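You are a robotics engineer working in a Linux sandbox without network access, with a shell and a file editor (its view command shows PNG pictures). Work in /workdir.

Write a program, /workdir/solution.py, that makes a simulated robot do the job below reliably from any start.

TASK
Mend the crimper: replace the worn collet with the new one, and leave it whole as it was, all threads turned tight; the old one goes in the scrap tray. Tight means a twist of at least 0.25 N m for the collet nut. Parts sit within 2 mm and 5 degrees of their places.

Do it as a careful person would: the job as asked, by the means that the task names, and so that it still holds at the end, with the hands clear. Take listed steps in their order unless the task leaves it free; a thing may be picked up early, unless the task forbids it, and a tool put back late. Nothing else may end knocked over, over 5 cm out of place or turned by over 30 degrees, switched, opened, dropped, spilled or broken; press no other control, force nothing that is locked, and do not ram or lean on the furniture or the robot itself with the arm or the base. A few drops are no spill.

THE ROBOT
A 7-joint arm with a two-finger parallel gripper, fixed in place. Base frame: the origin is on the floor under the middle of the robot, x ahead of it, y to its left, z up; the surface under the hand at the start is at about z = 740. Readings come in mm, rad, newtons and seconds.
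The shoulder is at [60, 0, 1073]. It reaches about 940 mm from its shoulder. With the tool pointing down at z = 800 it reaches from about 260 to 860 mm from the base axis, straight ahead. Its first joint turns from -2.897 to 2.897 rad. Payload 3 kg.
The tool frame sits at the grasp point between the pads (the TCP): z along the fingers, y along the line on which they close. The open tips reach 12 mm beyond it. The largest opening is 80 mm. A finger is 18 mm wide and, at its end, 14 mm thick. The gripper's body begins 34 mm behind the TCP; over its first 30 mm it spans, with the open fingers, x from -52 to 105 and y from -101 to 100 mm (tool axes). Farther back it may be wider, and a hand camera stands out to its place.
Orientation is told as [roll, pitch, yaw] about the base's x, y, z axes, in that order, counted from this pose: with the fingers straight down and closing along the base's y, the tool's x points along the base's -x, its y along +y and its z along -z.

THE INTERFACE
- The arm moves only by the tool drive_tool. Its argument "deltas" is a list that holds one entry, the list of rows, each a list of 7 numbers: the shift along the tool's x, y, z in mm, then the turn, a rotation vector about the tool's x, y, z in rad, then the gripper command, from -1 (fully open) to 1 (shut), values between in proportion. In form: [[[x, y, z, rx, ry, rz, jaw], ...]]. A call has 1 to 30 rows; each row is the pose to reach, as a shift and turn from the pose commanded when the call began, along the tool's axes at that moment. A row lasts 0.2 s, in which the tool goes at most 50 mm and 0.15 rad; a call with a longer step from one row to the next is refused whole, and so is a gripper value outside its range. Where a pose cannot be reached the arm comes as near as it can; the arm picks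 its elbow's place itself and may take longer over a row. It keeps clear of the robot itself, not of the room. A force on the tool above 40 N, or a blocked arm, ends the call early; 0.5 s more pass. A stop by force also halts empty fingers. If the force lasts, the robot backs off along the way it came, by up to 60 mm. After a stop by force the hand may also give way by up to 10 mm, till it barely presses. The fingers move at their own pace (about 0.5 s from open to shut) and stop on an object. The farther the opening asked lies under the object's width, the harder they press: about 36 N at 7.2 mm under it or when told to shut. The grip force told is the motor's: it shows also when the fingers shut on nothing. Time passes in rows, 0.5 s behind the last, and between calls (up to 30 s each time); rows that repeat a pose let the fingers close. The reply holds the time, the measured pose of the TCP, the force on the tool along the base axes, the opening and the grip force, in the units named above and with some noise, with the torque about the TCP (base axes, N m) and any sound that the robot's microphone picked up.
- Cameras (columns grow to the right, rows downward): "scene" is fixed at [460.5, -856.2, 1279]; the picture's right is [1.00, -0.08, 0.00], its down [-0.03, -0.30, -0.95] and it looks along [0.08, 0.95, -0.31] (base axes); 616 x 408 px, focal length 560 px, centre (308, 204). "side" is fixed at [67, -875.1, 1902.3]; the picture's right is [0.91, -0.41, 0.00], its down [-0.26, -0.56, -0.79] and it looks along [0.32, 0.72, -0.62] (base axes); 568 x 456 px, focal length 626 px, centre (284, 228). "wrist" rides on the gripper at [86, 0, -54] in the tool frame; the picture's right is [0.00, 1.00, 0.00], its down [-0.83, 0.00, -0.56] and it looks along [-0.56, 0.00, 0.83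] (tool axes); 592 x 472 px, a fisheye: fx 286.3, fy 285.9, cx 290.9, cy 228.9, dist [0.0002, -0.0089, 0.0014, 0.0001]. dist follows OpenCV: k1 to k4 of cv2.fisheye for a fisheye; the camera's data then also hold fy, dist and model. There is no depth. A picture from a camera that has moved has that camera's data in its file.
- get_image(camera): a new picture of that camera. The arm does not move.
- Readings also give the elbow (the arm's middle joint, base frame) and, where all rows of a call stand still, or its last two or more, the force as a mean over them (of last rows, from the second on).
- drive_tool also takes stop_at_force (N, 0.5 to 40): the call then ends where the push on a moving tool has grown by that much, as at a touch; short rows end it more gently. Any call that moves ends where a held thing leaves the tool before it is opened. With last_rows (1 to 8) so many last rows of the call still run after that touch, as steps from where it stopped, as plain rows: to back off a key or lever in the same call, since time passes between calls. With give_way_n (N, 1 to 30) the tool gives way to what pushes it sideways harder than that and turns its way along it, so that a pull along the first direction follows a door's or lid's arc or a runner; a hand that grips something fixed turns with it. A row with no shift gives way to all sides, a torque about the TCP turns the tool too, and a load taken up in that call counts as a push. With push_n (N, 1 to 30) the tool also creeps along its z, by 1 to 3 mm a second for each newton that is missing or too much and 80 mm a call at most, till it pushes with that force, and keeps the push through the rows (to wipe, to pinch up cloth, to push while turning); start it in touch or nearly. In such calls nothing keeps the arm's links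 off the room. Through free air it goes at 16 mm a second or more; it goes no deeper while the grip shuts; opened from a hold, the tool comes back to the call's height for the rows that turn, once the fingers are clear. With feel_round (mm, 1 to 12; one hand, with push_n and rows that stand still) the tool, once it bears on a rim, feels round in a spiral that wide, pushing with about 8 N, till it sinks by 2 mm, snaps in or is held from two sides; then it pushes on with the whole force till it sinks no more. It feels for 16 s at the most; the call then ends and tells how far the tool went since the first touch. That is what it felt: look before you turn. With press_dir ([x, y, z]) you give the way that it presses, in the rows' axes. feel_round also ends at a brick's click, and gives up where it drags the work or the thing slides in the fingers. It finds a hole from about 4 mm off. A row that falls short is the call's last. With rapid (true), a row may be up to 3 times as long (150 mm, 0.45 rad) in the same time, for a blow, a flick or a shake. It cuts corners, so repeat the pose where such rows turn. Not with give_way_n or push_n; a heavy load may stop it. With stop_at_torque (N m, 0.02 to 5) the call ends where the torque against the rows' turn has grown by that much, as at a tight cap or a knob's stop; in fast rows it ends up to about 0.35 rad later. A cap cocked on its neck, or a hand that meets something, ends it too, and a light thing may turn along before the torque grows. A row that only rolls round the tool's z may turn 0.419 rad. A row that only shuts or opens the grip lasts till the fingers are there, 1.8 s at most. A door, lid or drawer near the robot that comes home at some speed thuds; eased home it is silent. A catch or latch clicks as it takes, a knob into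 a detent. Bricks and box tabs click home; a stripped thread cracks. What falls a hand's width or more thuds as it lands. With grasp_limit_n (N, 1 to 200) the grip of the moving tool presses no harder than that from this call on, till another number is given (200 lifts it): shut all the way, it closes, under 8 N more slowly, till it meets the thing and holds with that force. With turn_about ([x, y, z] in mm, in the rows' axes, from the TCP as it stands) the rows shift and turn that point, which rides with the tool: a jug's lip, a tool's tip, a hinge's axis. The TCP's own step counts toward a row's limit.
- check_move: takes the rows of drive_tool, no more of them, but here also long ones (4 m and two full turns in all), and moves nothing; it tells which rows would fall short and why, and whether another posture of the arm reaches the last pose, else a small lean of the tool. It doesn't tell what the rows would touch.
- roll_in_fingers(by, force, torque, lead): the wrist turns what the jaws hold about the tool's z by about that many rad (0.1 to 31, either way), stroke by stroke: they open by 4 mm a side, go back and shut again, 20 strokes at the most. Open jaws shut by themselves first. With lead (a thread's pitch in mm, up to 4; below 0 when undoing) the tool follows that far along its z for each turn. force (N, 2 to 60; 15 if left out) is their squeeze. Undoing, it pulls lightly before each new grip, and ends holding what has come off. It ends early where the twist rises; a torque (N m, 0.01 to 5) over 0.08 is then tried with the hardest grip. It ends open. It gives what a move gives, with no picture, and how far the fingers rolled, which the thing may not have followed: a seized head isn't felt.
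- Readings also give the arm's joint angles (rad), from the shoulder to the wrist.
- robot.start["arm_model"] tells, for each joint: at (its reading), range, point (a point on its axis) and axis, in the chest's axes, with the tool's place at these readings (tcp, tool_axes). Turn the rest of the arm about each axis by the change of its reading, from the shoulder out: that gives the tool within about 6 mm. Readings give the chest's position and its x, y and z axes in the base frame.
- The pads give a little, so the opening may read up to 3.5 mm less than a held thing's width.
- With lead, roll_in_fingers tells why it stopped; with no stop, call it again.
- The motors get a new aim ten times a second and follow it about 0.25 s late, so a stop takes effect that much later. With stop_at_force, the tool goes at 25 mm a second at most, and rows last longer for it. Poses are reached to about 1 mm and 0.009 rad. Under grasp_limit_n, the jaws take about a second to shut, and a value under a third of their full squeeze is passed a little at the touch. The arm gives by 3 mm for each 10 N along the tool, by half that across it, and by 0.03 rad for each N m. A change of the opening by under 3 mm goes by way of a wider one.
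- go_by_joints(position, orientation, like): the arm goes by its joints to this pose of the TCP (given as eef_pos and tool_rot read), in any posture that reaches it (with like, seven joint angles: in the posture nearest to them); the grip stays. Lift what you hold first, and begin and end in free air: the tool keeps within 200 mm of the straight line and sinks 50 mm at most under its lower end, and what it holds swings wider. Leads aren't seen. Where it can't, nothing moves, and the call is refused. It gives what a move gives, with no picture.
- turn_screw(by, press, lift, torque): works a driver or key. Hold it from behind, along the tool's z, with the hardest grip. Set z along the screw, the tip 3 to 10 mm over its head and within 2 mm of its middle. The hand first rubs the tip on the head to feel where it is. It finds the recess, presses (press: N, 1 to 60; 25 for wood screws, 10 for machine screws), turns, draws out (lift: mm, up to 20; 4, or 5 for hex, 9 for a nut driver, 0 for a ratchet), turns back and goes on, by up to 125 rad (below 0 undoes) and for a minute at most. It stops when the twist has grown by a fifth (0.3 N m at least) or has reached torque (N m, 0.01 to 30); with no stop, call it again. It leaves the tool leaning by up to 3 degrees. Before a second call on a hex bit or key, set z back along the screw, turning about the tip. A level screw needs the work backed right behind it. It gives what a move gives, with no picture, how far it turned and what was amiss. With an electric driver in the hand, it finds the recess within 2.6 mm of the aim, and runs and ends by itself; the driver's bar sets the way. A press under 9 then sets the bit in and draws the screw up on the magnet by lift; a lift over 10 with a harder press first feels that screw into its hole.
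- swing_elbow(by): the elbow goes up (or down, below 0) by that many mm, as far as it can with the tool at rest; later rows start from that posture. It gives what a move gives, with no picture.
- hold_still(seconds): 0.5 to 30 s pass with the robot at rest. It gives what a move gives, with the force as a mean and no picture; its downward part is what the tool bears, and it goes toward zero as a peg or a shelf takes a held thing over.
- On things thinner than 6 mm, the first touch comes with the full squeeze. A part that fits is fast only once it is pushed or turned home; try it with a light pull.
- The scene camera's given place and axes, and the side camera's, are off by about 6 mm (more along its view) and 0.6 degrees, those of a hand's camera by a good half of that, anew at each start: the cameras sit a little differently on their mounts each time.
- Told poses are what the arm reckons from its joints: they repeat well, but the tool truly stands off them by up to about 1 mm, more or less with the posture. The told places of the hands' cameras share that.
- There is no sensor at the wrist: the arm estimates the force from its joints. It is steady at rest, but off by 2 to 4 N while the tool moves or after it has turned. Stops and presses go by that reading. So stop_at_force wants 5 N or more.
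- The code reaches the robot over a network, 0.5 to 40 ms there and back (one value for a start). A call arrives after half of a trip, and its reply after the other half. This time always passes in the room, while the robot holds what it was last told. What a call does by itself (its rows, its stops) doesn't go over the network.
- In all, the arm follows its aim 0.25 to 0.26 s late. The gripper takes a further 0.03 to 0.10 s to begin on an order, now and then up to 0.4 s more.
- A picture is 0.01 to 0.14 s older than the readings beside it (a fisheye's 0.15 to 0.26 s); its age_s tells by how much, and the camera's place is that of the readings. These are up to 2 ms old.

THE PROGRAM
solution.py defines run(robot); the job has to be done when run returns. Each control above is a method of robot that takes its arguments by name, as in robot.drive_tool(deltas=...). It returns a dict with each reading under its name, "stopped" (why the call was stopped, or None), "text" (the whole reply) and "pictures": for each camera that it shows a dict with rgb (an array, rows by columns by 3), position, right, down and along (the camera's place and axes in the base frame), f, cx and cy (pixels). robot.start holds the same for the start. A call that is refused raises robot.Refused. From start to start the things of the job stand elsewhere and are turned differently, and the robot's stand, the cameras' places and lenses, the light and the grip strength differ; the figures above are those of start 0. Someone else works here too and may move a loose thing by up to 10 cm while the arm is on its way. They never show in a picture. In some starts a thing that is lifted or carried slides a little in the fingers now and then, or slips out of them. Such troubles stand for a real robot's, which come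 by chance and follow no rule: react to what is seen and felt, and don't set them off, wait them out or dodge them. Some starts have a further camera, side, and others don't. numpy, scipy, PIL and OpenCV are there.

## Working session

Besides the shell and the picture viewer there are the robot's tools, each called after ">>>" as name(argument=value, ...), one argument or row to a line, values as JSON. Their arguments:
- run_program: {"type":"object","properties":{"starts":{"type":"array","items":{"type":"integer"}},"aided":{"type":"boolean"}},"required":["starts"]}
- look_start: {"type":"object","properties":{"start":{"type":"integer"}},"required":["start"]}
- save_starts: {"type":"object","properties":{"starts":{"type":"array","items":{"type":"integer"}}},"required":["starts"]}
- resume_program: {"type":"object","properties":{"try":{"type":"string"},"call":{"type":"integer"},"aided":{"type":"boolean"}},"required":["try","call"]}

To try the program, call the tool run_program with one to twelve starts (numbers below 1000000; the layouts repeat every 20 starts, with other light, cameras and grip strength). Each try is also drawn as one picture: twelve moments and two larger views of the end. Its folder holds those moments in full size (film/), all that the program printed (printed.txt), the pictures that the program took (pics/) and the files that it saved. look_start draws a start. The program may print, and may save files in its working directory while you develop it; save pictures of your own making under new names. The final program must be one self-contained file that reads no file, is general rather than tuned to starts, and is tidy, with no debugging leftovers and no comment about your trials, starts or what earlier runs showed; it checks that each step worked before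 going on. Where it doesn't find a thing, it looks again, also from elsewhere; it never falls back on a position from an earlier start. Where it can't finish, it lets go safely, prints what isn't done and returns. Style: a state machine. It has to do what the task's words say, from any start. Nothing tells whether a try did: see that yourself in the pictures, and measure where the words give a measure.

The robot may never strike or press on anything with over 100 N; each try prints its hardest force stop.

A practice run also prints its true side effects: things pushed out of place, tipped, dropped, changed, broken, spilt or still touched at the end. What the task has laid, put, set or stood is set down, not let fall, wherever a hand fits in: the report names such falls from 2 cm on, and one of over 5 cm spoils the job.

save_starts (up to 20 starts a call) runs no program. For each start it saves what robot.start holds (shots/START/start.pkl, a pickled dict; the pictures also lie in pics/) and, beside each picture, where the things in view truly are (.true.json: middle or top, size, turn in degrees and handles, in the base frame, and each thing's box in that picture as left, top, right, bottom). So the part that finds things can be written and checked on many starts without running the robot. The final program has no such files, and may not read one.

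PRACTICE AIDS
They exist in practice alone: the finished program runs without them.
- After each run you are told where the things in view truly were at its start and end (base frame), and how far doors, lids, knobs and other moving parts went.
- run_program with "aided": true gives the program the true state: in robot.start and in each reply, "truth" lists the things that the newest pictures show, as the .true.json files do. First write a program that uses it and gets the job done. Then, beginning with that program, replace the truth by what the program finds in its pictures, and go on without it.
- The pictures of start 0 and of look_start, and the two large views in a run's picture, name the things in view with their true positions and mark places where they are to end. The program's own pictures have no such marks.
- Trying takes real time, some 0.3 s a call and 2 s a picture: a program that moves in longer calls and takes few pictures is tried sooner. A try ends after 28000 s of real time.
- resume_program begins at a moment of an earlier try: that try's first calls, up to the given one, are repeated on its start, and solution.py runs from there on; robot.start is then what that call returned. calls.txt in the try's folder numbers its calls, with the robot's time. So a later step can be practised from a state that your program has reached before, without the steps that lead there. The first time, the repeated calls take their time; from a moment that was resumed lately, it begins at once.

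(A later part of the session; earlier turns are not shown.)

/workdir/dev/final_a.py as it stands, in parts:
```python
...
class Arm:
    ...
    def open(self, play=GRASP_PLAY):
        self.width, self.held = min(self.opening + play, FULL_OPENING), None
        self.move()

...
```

```bash
cd /workdir; ls runs/052_start32; cat dev/trace.py; cat dev/slips.py; head -5 runs/052_start32/calls.txt; wc -l runs/052_start32/calls.txt
```

```text
calls.txt
film
film.png
pics
printed.txt
solution.py
import sys; sys.path.insert(0,'/workdir/dev')
from ld import *
last={}
for f in sorted(glob.glob(f'runs/{sys.argv[1]}/x_*.pkl')):
    d=pickle.load(open(f,'rb'))
    for t in d['truth'] or []:
        if t['name'] in ('collet nut','finger guard','thrust ring','new collet','worn collet','scrap tray'):
            c=np.array(t['centre'])
            if t['name'] not in last or np.linalg.norm(c-last[t['name']])>3: print(f[-22:-4].split('x_')[-1],t['name'],c,t.get('tilt'),'hand',d['last']['eef_pos'])
            last[t['name']]=c
import glob,re,collections,sys
takes=collections.Counter(); slips=collections.Counter(); slid=collections.defaultdict(list)
for run in sorted(glob.glob('runs/0[2-9]*')):
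    if int(run[5:8])<int(sys.argv[1]): continue
    try: L=open(run+'/log.txt').read().split('\n')
    except: continue
    part=None
    for i,l in enumerate(L):
        m=re.search(r'locate (.*?) \[',l)
        if m: part=m[1]
        if l.startswith('    take'):
            takes[part]+=1; z0=float(re.search(r'\[(.*?)\]',l)[1].split()[2]); it=i
        m=re.search(r'hold \[(.*?)\]',l)
        if m and part and 'z0' in dir():
            dz=float(m[1].split()[2])-z0
            if abs(dz)>.7: slid[part].append(round(dz,1))
        if 'slipped out' in l and not L[i-1].startswith('DROP'):
            slips[part]+=1; print(run[5:],part,'|',l[9:32],'|',' / '.join(re.sub(r'stopped in |; the commanded.*?one| +(?= )','',x.strip())[:95] for x in L[it+1:i]))
print(takes); print(slips); print(dict(slid))
1 1.0 s drive_tool
2 2.5 s drive_tool
3 3.8 s hold_still
4 3.8 s get_image
5 5.8 s drive_tool
537 runs/052_start32/calls.txt
```

```bash
cd /workdir; awk '$2>245 && $2<330' runs/052_start32/calls.txt | tr '\n' ';'; echo; ls runs/052_start32/pics | tr '\n' ' '; ls runs/052_start32/film; cat mk.sh
```

```text
154 245.2 s drive_tool;155 246.7 s drive_tool;156 247.1 s check_move;157 248.5 s drive_tool;158 252.7 s drive_tool;159 253.6 s drive_tool;160 254.9 s hold_still;161 254.9 s get_image;162 256.4 s drive_tool;163 258.1 s drive_tool;164 259.5 s hold_still;165 259.5 s get_image;166 260.8 s drive_tool;167 261.7 s drive_tool;168 264.6 s drive_tool;169 265.7 s drive_tool;170 267.2 s drive_tool;171 267.9 s check_move;172 268.8 s drive_tool;173 269.9 s drive_tool;174 270.9 s drive_tool;175 272.6 s drive_tool;176 273.9 s hold_still;177 273.9 s get_image;178 277.0 s drive_tool;179 278.3 s hold_still;180 278.3 s get_image;181 282.2 s drive_tool;182 283.5 s hold_still;183 283.5 s get_image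;184 286.7 s drive_tool;185 288.0 s hold_still;186 288.0 s get_image;187 291.7 s drive_tool;188 293.0 s hold_still;189 293.0 s get_image;190 296.2 s drive_tool;191 297.5 s hold_still;192 297.5 s get_image;193 301.7 s drive_tool;194 303.0 s hold_still;195 303.1 s get_image;196 306.2 s drive_tool;197 307.5 s hold_still;198 307.5 s get_image;199 311.1 s drive_tool;200 312.4 s hold_still;201 312.4 s get_image;202 315.5 s drive_tool;203 316.8 s hold_still;204 316.8 s get_image;205 320.5 s drive_tool;206 321.8 s hold_still;207 321.8 s get_image;208 324.9 s drive_tool;209 326.2 s hold_still;210 326.3 s get_image;
000_scene.json 000_scene.png 000_side.json 000_side.png 000_wrist.json 000_wrist.png 004_wrist.json 004_wrist.png 008_wrist.json 008_wrist.png 011_wrist.json 011_wrist.png 015_wrist.json 015_wrist.png 019_wrist.json 019_wrist.png 023_wrist.json 023_wrist.png 027_wrist.json 027_wrist.png 030_wrist.json 030_wrist.png 034_wrist.json 034_wrist.png 037_wrist.json 037_wrist.png 041_wrist.json 041_wrist.png 054_wrist.json 054_wrist.png 064_wrist.json 064_wrist.png 069_wrist.json 069_wrist.png 148_wrist.json 148_wrist.png 151_wrist.json 151_wrist.png 155_wrist.json 155_wrist.png 158_wrist.json 158_wrist.png 163_wrist.json 163_wrist.png 167_wrist.json 167_wrist.png 181_wrist.json 181_wrist.png 192_wrist.json 192_wrist.png 197_wrist.json 197_wrist.png 210_wrist.json 210_wrist.png 213_wrist.json 213_wrist.png 216_wrist.json 216_wrist.png 220_wrist.json 220_wrist.png 223_wrist.json 223_wrist.png 226_wrist.json 226_wrist.png 229_wrist.json 229_wrist.png 233_wrist.json 233_wrist.png 236_wrist.json 236_wrist.png 239_wrist.json 239_wrist.png 242_wrist.json 242_wrist.png 246_wrist.json 246_wrist.png 249_wrist.json 249_wrist.png 252_wrist.json 252_wrist.png 259_wrist.json 259_wrist.png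 263_wrist.json 263_wrist.png 268_wrist.json 268_wrist.png 271_wrist.json 271_wrist.png 275_wrist.json 275_wrist.png 278_wrist.json 278_wrist.png 281_wrist.json 281_wrist.png 284_wrist.json 284_wrist.png 288_wrist.json 288_wrist.png 291_wrist.json 291_wrist.png 294_wrist.json 294_wrist.png 297_wrist.json 297_wrist.png 300_wrist.json 300_wrist.png 304_wrist.json 304_wrist.png 307_wrist.json 307_wrist.png 310_wrist.json 310_wrist.png 313_wrist.json 313_wrist.png 320_wrist.json 320_wrist.png 324_wrist.json 324_wrist.png 329_wrist.json 329_wrist.png 332_wrist.json 332_wrist.png 335_wrist.json 335_wrist.png 339_wrist.json 339_wrist.png 342_wrist.json 342_wrist.png 345_wrist.json 345_wrist.png 348_wrist.json 348_wrist.png 351_wrist.json 351_wrist.png 355_wrist.json 355_wrist.png 358_wrist.json 358_wrist.png 361_wrist.json 361_wrist.png 364_wrist.json 364_wrist.png 367_wrist.json 367_wrist.png 371_wrist.json 371_wrist.png 374_wrist.json 374_wrist.png 380_wrist.json 380_wrist.png 384_wrist.json 384_wrist.png 389_wrist.json 389_wrist.png 393_wrist.json 393_wrist.png 396_wrist.json 396_wrist.png 399_wrist.json 399_wrist.png 402_wrist.json 402_wrist.png 405_wrist.json 405_wrist.png 408_wrist.json 408_wrist.png 412_wrist.json 412_wrist.png 415_wrist.json 415_wrist.png 418_wrist.json 418_wrist.png 421_wrist.json 421_wrist.png 424_wrist.json 424_wrist.png 427_wrist.json 427_wrist.png 431_wrist.json 431_wrist.png 434_wrist.json 434_wrist.png 440_wrist.json 440_wrist.png 444_wrist.json 444_wrist.png 449_wrist.json 449_wrist.png 452_wrist.json 452_wrist.png 456_wrist.json 456_wrist.png 459_wrist.json 459_wrist.png 462_wrist.json 462_wrist.png 465_wrist.json 465_wrist.png 468_wrist.json 468_wrist.png 471_wrist.json 471_wrist.png 474_wrist.json 474_wrist.png 478_wrist.json 478_wrist.png 481_wrist.json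 481_wrist.png 484_wrist.json 484_wrist.png 487_wrist.json 487_wrist.png 490_wrist.json 490_wrist.png 493_wrist.json 493_wrist.png 499_wrist.json 499_wrist.png 504_wrist.json 504_wrist.png 509_wrist.json 509_wrist.png 512_wrist.json 512_wrist.png 515_wrist.json 515_wrist.png 518_wrist.json 518_wrist.png 521_wrist.json 521_wrist.png 524_wrist.json 524_wrist.png 527_wrist.json 527_wrist.png 536_wrist.json 536_wrist.png 540_wrist.json 540_wrist.png 545_wrist.json 545_wrist.png 548_wrist.json 548_wrist.png 551_wrist.json 551_wrist.png 554_wrist.json 554_wrist.png 557_wrist.json 557_wrist.png 561_wrist.json 561_wrist.png 564_wrist.json 564_wrist.png 567_wrist.json 567_wrist.png 570_wrist.json 570_wrist.png 573_wrist.json 573_wrist.png 576_wrist.json 576_wrist.png 579_wrist.json 579_wrist.png 582_wrist.json 582_wrist.png 586_wrist.json 586_wrist.png 589_wrist.json 589_wrist.png 00_0s.png
01_33s.png
02_66s.png
03_99s.png
04_143s.png
05_205s.png
06_258s.png
07_362s.png
08_499s.png
09_651s.png
10_725s.png
11_814s.png
#!/bin/bash
# mk.sh [module]: build core.py; solution.py runs the dev module, or is the program itself without one
cd /workdir; cat p1_vision.py p2_bench.py p3_job.py > core.py; python3 -c "import core" || exit 1
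if [ -n "$1" ]; then printf "import sys; sys.path.insert(0,'/workdir')\nfrom $1 import run\n" > solution.py; else cp core.py solution.py; fi
```

```bash
cd /workdir; python dev/slips.py 30 2>&1 | cut -c1-330 | tail -40; grep -c slipped runs/052_*/printed.txt
```

```text
033_start4 collet nut | take off the collet nut | #21 hold [3.29 0.24 0.94] 2.759 0.79 err [-1.19 -0.12 1.68] true tilt 103 / ! row 3: the held thing left the tool [415.5, 36.4, 791.2] o 0.0 t 223.4
040_start14 new collet | fit the new collet): th | ! row 3: the held thing left the tool [459.2, 91.7, 817.7] o 0.0 t 451.2
040_start14 new collet | fit the new collet): th | ! row 3: the held thing left the tool [470.4, 93.9, 818.2] o 1.0 t 517.5
040_start7 thrust ring | fit the thrust ring): t | ! thud row 7: the held thing left the tool [462.0, 368.7, 879.4] o 0.0 t 364.7
041_start8 worn collet | put the worn collet in  | ! row 3: the held thing left the tool [561.5, 252.3, 822.5] o 0.0 t 331.1
044_start10 new collet | fit the new collet): th | ! thud [565.1, 61.7, 867.4] o 7.8 t 692.8 / ! row 4: the held thing left the tool [562.1, 119.9, 866.6] o 0.0 t 693.9
044_start4 thrust ring | take off the thrust rin | 
044_start7 thrust ring | fit the thrust ring): t | ! row 5: the held thing left the tool [338.2, 455.9, 879.8] o 0.0 t 448.2
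044_start7 thrust ring | fit the thrust ring): t | ! row 5: the held thing left the tool [338.8, 488.1, 880.2] o 0.0 t 484.1
044_start7 thrust ring | fit the thrust ring): t | ! row 5: the held thing left the tool [338.4, 457.6, 880.3] o 0.0 t 518.4
048_start0 thrust ring | take off the thrust rin | #18 hold [-0.27 -0.03 7.79] 0.000 0.83 err [0.07 0.14 0.31] true tilt 0
048_start11 finger guard | take off the finger gua | ! pop [510.3, 220.0, 886.4] o 58.2 t 57.7 / ! thud row 6: the held thing left the tool [507.4, 72.9, 908.6] o 0.0 t 61.7
048_start2 thrust ring | fit the thrust ring): t | ! thud row 5: the held thing left the tool [561.4, 368.7, 878.9] o 0.0 t 575.2
049_start14 thrust ring | take off the thrust rin | ! thud [381.7, 320.6, 879.7] o 29.3 t 209.2 / ! row 3: the held thing left the tool [381.6, 319.3, 822.8] o 0.0 t 210.4
049_start18 thrust ring | take off the thrust rin | ! row 5: the held thing left the tool [610.0, 219.4, 857.2] o 0.0 t 194.0
049_start19 thrust ring | take off the thrust rin | ! thud, thud row 5: the held thing left the tool [381.1, 170.6, 878.9] o 0.0 t 197.6
049_start8 thrust ring | take off the thrust rin | ! thud [380.8, 170.0, 879.3] o 0.0 t 196.4
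049_start8 new collet | fit the new collet): th | 
049_start8 new collet | fit the new collet): th | 
049_start8 new collet | fit the new collet): th | #54 hold [ 4.7 -0.02 15.87] 2.368 0.72 err [ 0.57 0.68 -1.05] true tilt 91
051_start0 finger guard | take off the finger gua | ! pop [609.8, 319.7, 885.4] o 58.1 t 55.5 / ! thud row 6: the held thing left the tool [489.9, 440.2, 907.7] o 0.0 t 59.4
051_start0 thrust ring | fit the thrust ring): t | ! row 5: the held thing left the tool [448.0, 280.9, 877.6] o 0.0 t 339.1
051_start18 worn collet | put the worn collet in  | ! row 6: the held thing left the tool [677.4, 375.3, 868.9] o 0.0 t 223.6
051_start19 collet nut | take off the collet nut | ! row 3: the held thing left the tool [397.2, 56.9, 824.9] o 0.0 t 168.3
051_start2 finger guard | take off the finger gua | ! pop [559.9, 369.5, 886.4] o 58.1 t 56.8 / ! thud row 6: the held thing left the tool [452.4, 234.6, 908.7] o 0.0 t 60.4
051_start2 finger guard | take off the finger gua | ! row 14: the held thing left the tool; the commanded pose is now the measured on [453.0, 240.1
051_start8 worn collet | put the worn collet in  | 
051_start8 thrust ring | fit the thrust ring): t | ! row 5: the held thing left the tool [399.0, 275.6, 877.0] o 0.0 t 520.5
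Counter({'new collet': 107, 'collet nut': 95, 'finger guard': 94, 'thrust ring': 93, 'worn collet': 64})
Counter({'thrust ring': 13, 'new collet': 6, 'finger guard': 4, 'worn collet': 3, 'collet nut': 2})
{'worn collet': [-1.1, 2.3], 'new collet': [-0.9, 2.2, 2.5, 1.5, 1.4, -0.8, -0.8, 4.5, -0.9, -1.4, 1.1, 1.1, 3.9], 'finger guard': [-1.0, 0.9, -0.9, -1.3, 25.4, -1.3, -1.3, -1.7], 'collet nut': [-3.2, -1.1, -1.5], 'thrust ring': [0.7, 0.7, 1.3]}
runs/052_start28/printed.txt:0
runs/052_start29/printed.txt:0
runs/052_start30/printed.txt:0
runs/052_start31/printed.txt:0
runs/052_start32/printed.txt:2
runs/052_start33/printed.txt:1
runs/052_start34/printed.txt:2
runs/052_start35/printed.txt:0
runs/052_start36/printed.txt:1
runs/052_start37/printed.txt:0
runs/052_start38/printed.txt:0
runs/052_start39/printed.txt:0
```

```bash
cd /workdir; python - <<'E'
from PIL import Image
import glob
fs=sorted(glob.glob('runs/052_start32/pics/*_wrist.png'))
i=[k for k,f in enumerate(fs) if '197_' in f][0]
sel=fs[i-1:i+8]
print(sel)
ims=[Image.open(f) for f in sel]
w,h=ims[0].size
M=Image.new('RGB',(w*3,h*3))
for k,im in enumerate(ims): M.paste(im,((k%3)*w,(k//3)*h))
M.save('dev/m32.png')
E
```

```text
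['runs/052_start32/pics/192_wrist.png', 'runs/052_start32/pics/197_wrist.png', 'runs/052_start32/pics/210_wrist.png', 'runs/052_start32/pics/213_wrist.png', 'runs/052_start32/pics/216_wrist.png', 'runs/052_start32/pics/220_wrist.png', 'runs/052_start32/pics/223_wrist.png', 'runs/052_start32/pics/226_wrist.png', 'runs/052_start32/pics/229_wrist.png']
```

View /workdir/dev/m32.png

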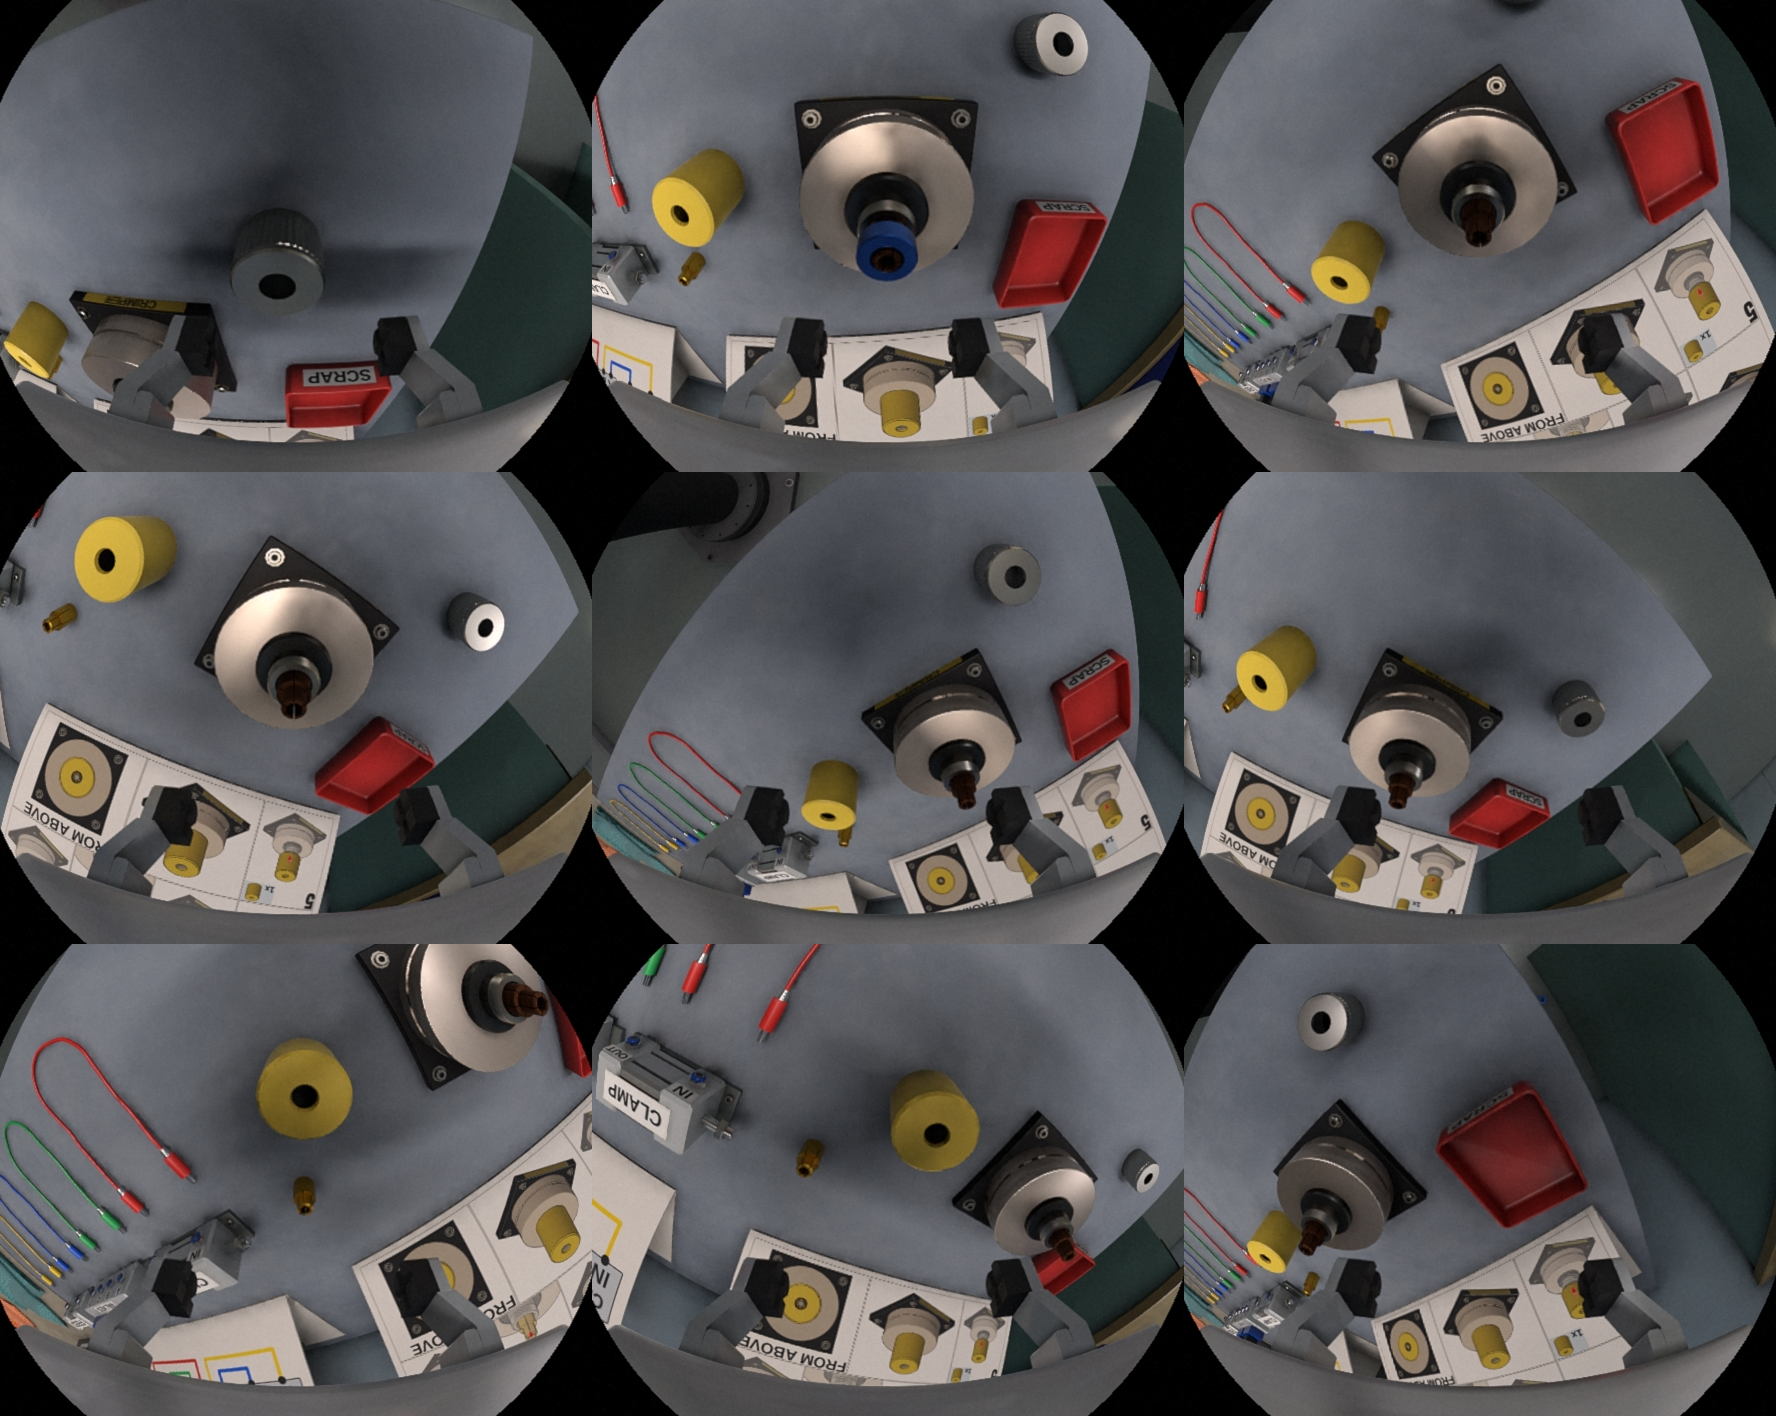

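```bash
cd /workdir; sed -n '/^class Bench/,/def coloured_spots/p' solution.py
```

```text
class Bench:
    """A map of the table round the crimper, and where the parts and the tray stand on it."""
    CELL = 3.

    def __init__(self, crimper):
        self.crimper, self.parts, self.tray = crimper, {}, None
        steps = np.arange(-WORK_RADIUS, WORK_RADIUS, self.CELL)
        self.origin = crimper.centre[:2] - WORK_RADIUS
        self.cells = grid(steps, steps, [0])[:, [1, 0, 2]] + [*crimper.centre[:2], 0]
        self.bare = np.zeros((len(steps), len(steps)), bool)      # seen to be bare table
        self.pale = self.bare.copy()      # at least as light as the table
        self.beyond = self.bare.copy()    # past the table's edges
        self.aside = self.bare.copy()     # far past its ends, where other things may stand

    @property
    def table(self):
        return self.crimper.foot[2]

    @property
    def spindle(self):
        return self.crimper.centre[:2]

    def bodies(self, but=None):
        return [self.crimper, *(body for shape, body in self.parts.items() if shape is not but)]

    def fitted_part(self, shape, rise=0.):
        return Body.standing(shape, self.spindle, self.table + shape.seat + rise)

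    def on_spindle(self, body):
        return np.linalg.norm(body.centre[:2] - self.spindle) < 6 and body.lean < .3

    def on_table(self, body):
        return body.lean < .1 and abs(body.foot[2] - self.table) < 2.5

    def has_room_for(self, body):
        """False for a pose off the table or within the crimper."""
        points = body.inner_points() - self.crimper.foot
        within = (np.linalg.norm(points[:, :2], axis=1) < DECK_RADIUS - 2) & (points[:, 2] < DECK_TOP - 2)
        return not within.any() and not self.at(self.beyond, body.inner_points()).mean() > .7

    def stack_top(self):
        return max(body.top for body in self.bodies() if self.on_spindle(body))

    def cell_of(self, points):
        return np.rint((points[..., :2] - self.origin) / self.CELL).astype(np.int32)

    def at(self, layer, points):
        column, row = np.clip(self.cell_of(points), 0, len(layer) - 1).T
        return layer[row, column]

    def footprint(self, points):
        layer = np.zeros(self.bare.shape, np.uint8)
        return cv2.fillConvexPoly(layer, cv2.convexHull(self.cell_of(points)), 1)

    def lay_flat(self, view, image, height):
        """The image as it falls on the map's cells at this height; zero where they don't show."""
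        points = self.cells + (self.table + height) * UP
        return (view.read(image, points) * view.shows(points)).reshape(self.bare.shape)

    def distance_to(self, layer):
        return cv2.distanceTransform((layer == 0).astype(np.uint8), cv2.DIST_L2, 5) * self.CELL

    def find_edges(self, views):
        """Mark what lies beyond the table's edges: long lines, alike in all views, with no table behind them."""
        def mean_of(image):
            seen = sum(self.lay_flat(view, np.ones_like(view.steepness), 0) for view in views)
            return sum(self.lay_flat(view, image(view), 0) for view in views) / np.maximum(seen, 1)

        steep, bare = mean_of(lambda view: np.minimum(view.steepness, .5)), mean_of(View.bare_table)
        middle, far, near = len(steep) // 2, int(190 / self.CELL), int(100 / self.CELL)
        for turns, lines in ((0, slice(middle - far, middle + far)), (1, slice(middle - near, middle + far)),
                             (3, slice(middle - far, middle + near))):
            profile = np.percentile(np.rot90(steep, turns)[lines, :middle - near], 15, axis=0)
            edge = np.flatnonzero(profile >= .6 * profile.max()).max()
            if profile.max() > .15 and edge > 0 and np.rot90(bare, turns)[lines, :edge].mean() < .2:
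                np.rot90(self.beyond, turns)[:, :edge] = True
                if turns:
                    np.rot90(self.aside, turns)[:, :max(edge - near, 0)] = True

    def note(self, view):
        """Add what the view shows of bare table and of pale things."""
        bare = self.lay_flat(view, view.bare_table(), 0) & ~self.beyond
        if bare.any() and (not self.bare.any() or self.bare[bare].mean() > .5):
            light = self.lay_flat(view, view.tint[..., 2], 0)
            self.bare |= bare
            self.pale |= light > np.median(light[bare]) - .1

    def find_tray(self, views, others):
        """Fit the tray where it stood, or else to a large red patch; False if it isn't in the views."""
        def guesses():
            if self.tray:
                yield self.tray
            for view in views:
                red = self.lay_flat(view, view.coloured("red"), TRAY.height / 2) & ~self.beyond
                red = cv2.morphologyEx(red.astype(np.uint8), cv2.MORPH_OPEN, disc(5))
                for middle in cv2.connectedComponentsWithStats(red)[3][1:]:
                    centre = np.array([*(self.origin + middle * self.CELL), self.table + TRAY.height / 2])
                    turned = [Tray(TRAY, centre, turn(UP * yaw)) for yaw in np.arange(0, np.pi, .08)]
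                    yield from best_shifts(best_shifts(turned, views, others, level_shifts(24, 2), 6),
                                           views, others, level_shifts(6, 1), 1)

        for guess in guesses():
            tray = fitted(guess, views, others, (6, 6, .01, 1e-4, 1e-4, .1), reaches=(10, 6, 4, 3, 2))
            if agreement(tray, views, others) > 1.8 * GOOD_MATCH:
                self.tray = tray
                return True
        return False

    def heights(self, but=None):
        """How high things stand over each cell, leaving out the part of that shape."""
        # What is neither bare table nor a known thing counts as flat if it is narrow, else as clutter.
        known = self.footprint(circle(PLATE_REACH + 22, 0, 24) + self.crimper.foot)
        for body in self.parts.values():
            known |= cv2.dilate(self.footprint(body.corners()), disc(8))
        if self.tray:
            known |= self.footprint(self.tray.rectangle(25, 0))
        free = cv2.dilate((self.bare | self.beyond).astype(np.uint8), disc(1))
        unknown = 1 - free
        heights = unknown * PLATE_TOP
        if but in self.parts:
            own = cv2.dilate(self.footprint(self.parts[but].corners()), disc(6))
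            heights[cv2.morphologyEx(unknown & ~own, cv2.MORPH_CLOSE, disc(3)) < own] = 0
        heights[cv2.morphologyEx(unknown & ~known, cv2.MORPH_OPEN, disc(4)) > 0] = CLUTTER
        # Large things behind the crimper rise from their foot; pale ones are leaflets, which lean back.
        far_side = (self.cells[:, 0] > self.spindle[0] + 60).reshape(self.bare.shape)
        large = cv2.morphologyEx(unknown & ~known, cv2.MORPH_OPEN, disc(24)) & far_side
        pale = cv2.morphologyEx(unknown & self.pale & ~known, cv2.MORPH_OPEN, disc(3))
        leaflet = cv2.dilate(large & cv2.dilate(pale, disc(15)), disc(10))
        leaflet &= cv2.morphologyEx(unknown, cv2.MORPH_OPEN, disc(8)) & far_side
        depth = np.cumsum(np.maximum.accumulate(large | leaflet, axis=1), axis=1) * self.CELL
        heights = np.maximum(heights * (1 - leaflet), np.minimum(LEAFLET_SLOPE * depth, TALLEST))
        heights[0] = TALLEST * ~self.beyond[0]
        heights[self.aside] = 120
        # The known things go in by their models.
        heights[self.footprint(circle(PLATE_REACH, 0, 4, np.pi / 4) + self.crimper.foot) > 0] = PLATE_TOP
        for bolt in circle(BOLT_REACH, 0, 4, np.pi / 4) + self.crimper.foot:
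            heights[self.footprint(circle(5, 0, 8) + bolt) > 0] = BOLT_TOP
        if self.tray:
            heights[self.footprint(self.tray.rectangle(0, 0)) > 0] = TRAY.height
            heights[self.footprint(self.tray.rectangle(-5, 0)) > 0] = TRAY_FLOOR
        for body in self.bodies(but):
            for corners in body.corners().reshape(len(body.shape.drums), -1, 3):
                heights = np.maximum(heights, self.footprint(corners) * (corners[:, 2].max() - self.table))
        return heights

    def clearance(self, heights, points):
        """By how much the lowest of the points is above the things under it."""
        return (points[:, 2] - self.table - self.at(heights, points)).min()

    def hindrance(self, shape):
        """A function that rates a pose of the hand at this part: by its strain and how near it comes to things."""
        heights = self.heights(shape)
        maps = [(heights, 12), (cv2.dilate(heights, disc(1)), 1), (cv2.dilate(heights, disc(3)), 1)]

        def rate(pose):
            low, high = yaw_limits(pose.position)
            if not low <= pose.yaw <= high:
                return np.inf
            points = hand_points(pose.position, tool_axes(pose.yaw, pose.tilt), pose.span + 2, pose.width)
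            return pose.strain() + sum(weight * max(3 - self.clearance(layer, points), 0) for layer, weight in maps)

        return rate

    def free_places(self, shape, count):
        """(cost, place) of roomy spots on the table: near the crimper, on the robot's side, far from the edges."""
        room = self.distance_to(~self.bare | (self.heights(shape) > 0)).ravel() - shape.radius
        offset = self.cells[:, :2] - self.spindle
        cost = (np.maximum(50 - room, 0) / 2 + np.linalg.norm(offset, axis=1) / 20
                + np.maximum(offset @ unit(self.spindle), -60) / 20
                + np.maximum(220 - self.distance_to(self.beyond).ravel(), 0) / 12)
        cost[(room < 20) | (np.linalg.norm(self.cells, axis=1) < 370)] = np.inf
        places = []
        while len(places) < count and np.isfinite(cost.min()):
            place = self.cells[cost.argmin()] + self.table * UP
            places.append((cost.min(), place))
            cost[np.linalg.norm(self.cells[:, :2] - place[:2], axis=1) < 50] = np.inf
        return places

    def supports(self, xy):
        """The heights at which a loose thing may rest here."""
        if self.tray and self.tray.holds(np.array([*xy, 0])):
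            return [self.table + TRAY_FLOOR]
        distance = np.linalg.norm(xy - self.spindle)
        if distance < 20:
            return [self.stack_top()]
        zones = ((0, DECK_RADIUS + 5, np.inf),
                 (PLATE_TOP, DECK_RADIUS, PLATE_REACH + 7),
                 (DECK_TOP, 0, DECK_RADIUS + 5))
        under = [body for body in self.parts.values() if np.linalg.norm(xy - body.centre[:2]) < body.shape.radius]
        return ([self.table + height for height, inner, outer in zones if inner < distance < outer]
                + [body.top for body in under])

    def coloured_spots(self, shape, views, count=16):
```

```bash
cd /workdir; ls . dev | tr '\n' ' '; echo; for f in harness.py droptest.py res.py; do echo "--- $f"; cat $f; done; cat dev/ed.py; cat sm.sh
```

```text
.: __pycache__ aided.py core.py crop.py dev drop.json droptest.py exp1.py exp10.py exp11.py exp12.py exp2.py exp3.py exp4.py exp5.py exp6.py exp7.py exp8.py exp9.py harness.py lib.py mk.sh mont.py p1_vision.py p2_bench.py p3_job.py pics res.json res.py runs shots sm.sh solution.py start0 tile.py zt.py  dev: core_ctx3.py core_ctx4.py core_ctx6a.py drops.py ed.py f1.py f10.py f2.py f3.py f4.py f5.py f6.py f7.py f8.py f9.py final_a.py ld.py m32.png s1.py s2.py s3.py s4.py s5.py s6.py s7.py slips.py t1.py t2.py t3.py t4.py t5.py t6.py t7.py t8.py trace.py v0.py v1.py 
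--- harness.py
"""dev only: runs core with logging of pictures and of estimates against the truth"""
import sys,pickle,time,traceback; sys.path.insert(0,'/workdir')
import numpy as np, cv2, core as S
np.set_printoptions(precision=2,suppress=True,linewidth=200)
class Spy:
    def __init__(s,r): s.r=r; s.start=r.start; s.Refused=r.Refused; s.truth={}; s.n=0; s.last=r.start
    def __getattr__(s,k):
        def f(**kw):
            r=getattr(s.r,k)(**kw)
            if 'eef_pos' in r: s.last=r
            if k=='get_image':
                s.truth={t['name']:t for t in r.get('truth') or []}; s.n+=1; pic=dict(r['pictures']['wrist']); rgb=pic.pop('rgb')
                fr=sys._getframe(2); tag=fr.f_code.co_name; j=s.job
                cv2.imwrite(f'x_{s.n:03d}_{tag}.png',rgb[:,:,::-1])
                pk=lambda b:b and (b.shape.name,b.centre,b.axes)
                pickle.dump(dict(pic=pic,truth=r.get('truth'),last={k:v for k,v in s.last.items() if k not in('pictures','truth')},cam=(j.camera.place,j.camera.axes,j.camera.cast),held=pk(j.arm.held),
                    bench=j.bench and dict(bodies=[pk(b) for b in j.bench.bodies()],tray=j.bench.tray and (j.bench.tray.centre,np.arctan2(j.bench.tray.axes[1,0],j.bench.tray.axes[0,0])),beyond=np.packbits(j.bench.beyond),aside=np.packbits(j.bench.aside),origin=j.bench.origin,bare=np.packbits(j.bench.bare),pale=np.packbits(j.bench.pale))),open(f'x_{s.n:03d}_{tag}.pkl','wb'))
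            elif k=='roll_in_fingers': print('    roll',r.get('fingers rolled'),r['stopped'],r['eef_pos'],r['tool_rot'],r.get('heard') or '')
            elif r.get('heard') or (r['stopped'] and 'as was asked' not in r['stopped']): print('    !',r.get('heard') or '',(r['stopped'] or '')[:90],r['eef_pos'],'o',r['opening'],'t',r['time_s'])
            if k=='drive_tool' and 'out of reach' in r['text']: print('    SHORT',r['eef_pos'],r['tool_rot'],r['joint angles'],[l for l in r['text'].split('\n') if 'out of reach' in l][0][45:140])
            return r
        return f
def tr(spy,b):
    t=spy.truth.get(b.shape.name); return '' if not t else 'err %s true tilt %s'%(b.centre-t['centre'],t['tilt'])
def make(robot):
    spy=Spy(robot); job=spy.job=S.Job(spy)
    def wrap(name,post):
        f=getattr(job,name)
        def g(*a,**k):
            r=f(*a,**k); post(r,*a); return r
        setattr(job,name,g)
    look=job.look
    def sc(b): return '%.2f'%S.agreement(b,[job.lastview],job.bench.bodies(b.shape))
    init=S.View.__init__
    def vi(v,*a): init(v,*a); job.lastview=v
    S.View.__init__=vi
    wrap('locate',lambda b,s:print('  #%d locate'%spy.n,s.name,b.centre,'lean %.2f'%b.lean,sc(b),tr(spy,b)))
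    cand=S.Bench.candidates
    def cd(b,shape,views):
        r=cand(b,shape,views); print('  #%d candidates'%spy.n,[('%.2f'%s,np.round(x.centre).tolist()) for s,x in r[:3]]); return r
    S.Bench.candidates=cd
    wrap('calibrate',lambda r,v,c:print('  calibrated',c.foot,job.camera.place-job.camera.told_place))
    wrap('search',lambda r,s,*a:print('  #%d search'%spy.n,s.name,job.bench.parts[s].centre,job.bench.parts[s].axis,tr(spy,job.bench.parts[s])))
    ins=job.inspect
    def inspect(g):
        r=ins(g); print('  #%d inspect'%spy.n,g.centre,g.axis,r); return r
    job.inspect=inspect
    wrap('confirm',lambda r,g:r or print('  #%d NOT CONFIRMED'%spy.n,g.shape.name,g.centre,'lean %.2f'%g.lean,tr(spy,g)))
    wrap('tray_holds_scrap',lambda r:print('  #%d tray holds'%spy.n,r,r and tr(spy,job.bench.parts[S.WORN])))
    wrap('take',lambda r,b:print('    take',job.arm.held.centre,job.arm.held.axis,'o',job.arm.opening,'yaw %.2f tilt %.2f'%(job.arm.yaw,job.arm.tilt)))
    wrap('check_hold',lambda r,v:print('  #%d hold'%spy.n,job.arm.held.centre,'%.3f'%S.upright_tilt(job.arm.held),'%.2f'%S.agreement(job.arm.load,[v],[]),tr(spy,job.arm.load)))
    td=job.arm.touch_down
    def touch(h,*a,**k):
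        r=td(h,*a,**k)
        if job.arm.held: print('    touch',r,'foot',job.arm.load.foot,'lean %.2f'%job.arm.load.lean,'yaw %.2f tilt %.2f'%(job.arm.yaw,job.arm.tilt),'t',job.arm.reading['time_s'])
        elif r: print('    TOUCH empty',job.arm.position,h)
        return r
    job.arm.touch_down=touch
    return job,spy
class Tee:
    def __init__(s): s.f=open('log.txt','w'); s.o=sys.stdout
    def write(s,t): s.f.write(t)
    def flush(s): s.f.flush()
def logged(fn):
    tee=sys.stdout=Tee(); t=time.process_time()
    try: fn()
    except Exception: print('CRASH',traceback.format_exc())
    sys.stdout=tee.o; tee.f.close()
    for l in open('log.txt'):
        if l.startswith(('Setback','Not done','CRASH','Twist','BREAK','DROP')) or 'crack' in l: print(l.rstrip()[:150])
    print('sounds',[l.split()[1] for l in open('log.txt') if l.startswith('    ! ') and l.split()[1] in('pop','snap','thud')],'cpu %.0f'%(time.process_time()-t))
def run(robot):
    job,spy=make(robot); logged(job.run)
    sys.stdout.flush()
def restore(robot,f):
    """job with the camera and the bench as they were at a saved picture"""
    d=pickle.load(open(f,'rb'))
    if 'wrist' not in (robot.start.get('pictures') or {}):
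        r=robot.get_image(camera='wrist'); robot.start['pictures']=r['pictures']
    job,spy=make(robot); job.camera.place,job.camera.axes,job.camera.cast=d['cam']
    sh={s.name:s for s in (S.CRIMPER,S.GUARD,S.NUT,S.RING,S.NEW,S.WORN)}
    mk=lambda b:b and S.Body(sh[b[0]],b[1],b[2]); B=d['bench']; bs=[mk(b) for b in B['bodies']]
    job.bench=b=S.Bench(bs[0]); b.parts={x.shape:x for x in bs[1:]}; b.tray=S.Tray(S.TRAY,np.array([*B['tray'][0][:2],b.table+15]),S.turn(S.UP*B['tray'][1]))
    un=lambda a:np.unpackbits(a)[:b.bare.size].reshape(b.bare.shape)>0
    if 'beyond' in B: b.beyond,b.aside=un(B['beyond']),un(B['aside'])
    b.bare,b.pale=un(B['bare']),un(B['pale']); job.arm.held=mk(d['held']); job.arm.width=0. if job.arm.held else job.arm.opening
    return job,spy
def breakaway(robot,job,forces=(8,12,16,20,24,28,34,200)):
    """dev: undo strokes of 0.5 rad with rising grip; prints how far the nut followed"""
    arm=job.arm; b=job.bench; P=np.array([*b.spindle,b.table+S.NUT.seat+S.NUT.hold])
    def yaw():
        r=robot.get_image(camera='wrist'); return {x['name']:x for x in r['truth']}['collet nut']['yaw']
    arm.width=61; job.reach_down(P,0); y0=yaw(); out=[]
    for F in forces:
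        arm.move(P,-.25); arm.width=0.; arm.move(grasp_limit_n=F); arm.move(); g=arm.reading['grip_force']
        arm.move(yaw=.25,swing=.06); arm.open(61); y=yaw(); out.append((g,y-y0)); 
        if y-y0>40: break
    print('BREAKAWAY from',y0,out); arm.rise(50)
--- droptest.py
"""dev only: lets parts fall on purpose during carries, to exercise the recovery"""
import sys; sys.path.insert(0,'/workdir')
import numpy as np, core as S, harness as H, json
def run(robot):
    cfg=json.load(open('/workdir/drop.json'))
    job,spy=H.make(robot); arm=job.arm
    rng=np.random.default_rng([cfg['seed'],int(abs(robot.start['eef_pos'][0])*10),int(abs(robot.start['eef_pos'][1])*10),int(robot.start['pictures']['wrist']['rgb'].sum()%9973)])
    left=[cfg['max']]; done={}
    drive=arm.drive
    def d(poses,**o):
        if arm.held and left[0] and np.linalg.norm((poses[-1][0]-arm.position)[:2])>60:
            n=arm.held.shape.name
            if done.get(n,0)<cfg.get('each',1) and rng.random()<cfg['p'].get(n,0):
                done[n]=done.get(n,0)+1; left[0]-=1
                k=int(rng.integers(0,max(1,int(len(poses)*rng.uniform(.2,1))))); rows=arm.rows(poses)
                rows=rows[:k+3]
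                for r in rows[k:]: r[6]=max(1-2*(arm.opening+14)/80,-1)
                rows+= [rows[-1]]*3
                arm.reading=spy.drive_tool(deltas=[rows]); arm.take_measured_pose()
                print('DROP',n,arm.position)
                arm.reading=spy.drive_tool(deltas=[[[0,0,-30,0,0,0,rows[-1][6]]]*2+[[0,0,-30,0,0,0,1]]*6]); arm.take_measured_pose()
                arm.check_grip(); raise S.Setback('still held?')
        return drive(poses,**o)
    arm.drive=d
    H.logged(job.run); sys.stdout.flush()
--- res.py
"""dev only: goes on from a saved moment (res.json: pkl, first state, parts to forget, placed)"""
import sys; sys.path.insert(0,'/workdir')
import json, core as S, harness as H
def run(robot):
    c=json.load(open('/workdir/res.json')); job,spy=H.restore(robot,c['pkl'])
    ks=list(job.steps); job.steps={k:job.steps[k] for k in ks[ks.index(S.State[c['first']]):ks.index(S.State[c.get('last','CHECK')])+1]}
    for n in c.get('forget',[]): job.bench.parts.pop(getattr(S,n),None)
    job.placed={getattr(S,n) for n in c.get('placed',[])}
    if c.get('empty'): job.arm.held=None
    H.logged(job.run); sys.stdout.flush()
def sub(s,a,b,n=1):
    assert s.count(a)==n,(s.count(a),a); return s.replace(a,b)
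def between(s,a,b,new):
    i=s.index(a); j=s.index(b,i); return s[:i]+new+s[j:]
class F:
    def __init__(s,n): s.p='/workdir/'+{1:'p1_vision.py',2:'p2_bench.py',3:'p3_job.py'}.get(n,n); s.t=open(s.p).read()
    def __enter__(s): return s
    def __exit__(s,e,*a):
        if e is None: open(s.p,'w').write(s.t)
    def sub(s,a,b,n=1): s.t=sub(s.t,a,b,n)
    def between(s,a,b,new): s.t=between(s.t,a,b,new)
#!/bin/bash
# sm.sh RUN [n]: last n lines of a run's log
grep -v "^Done" /workdir/runs/$1/log.txt | tail -${2:-30} | cut -c1-${3:-170}
```

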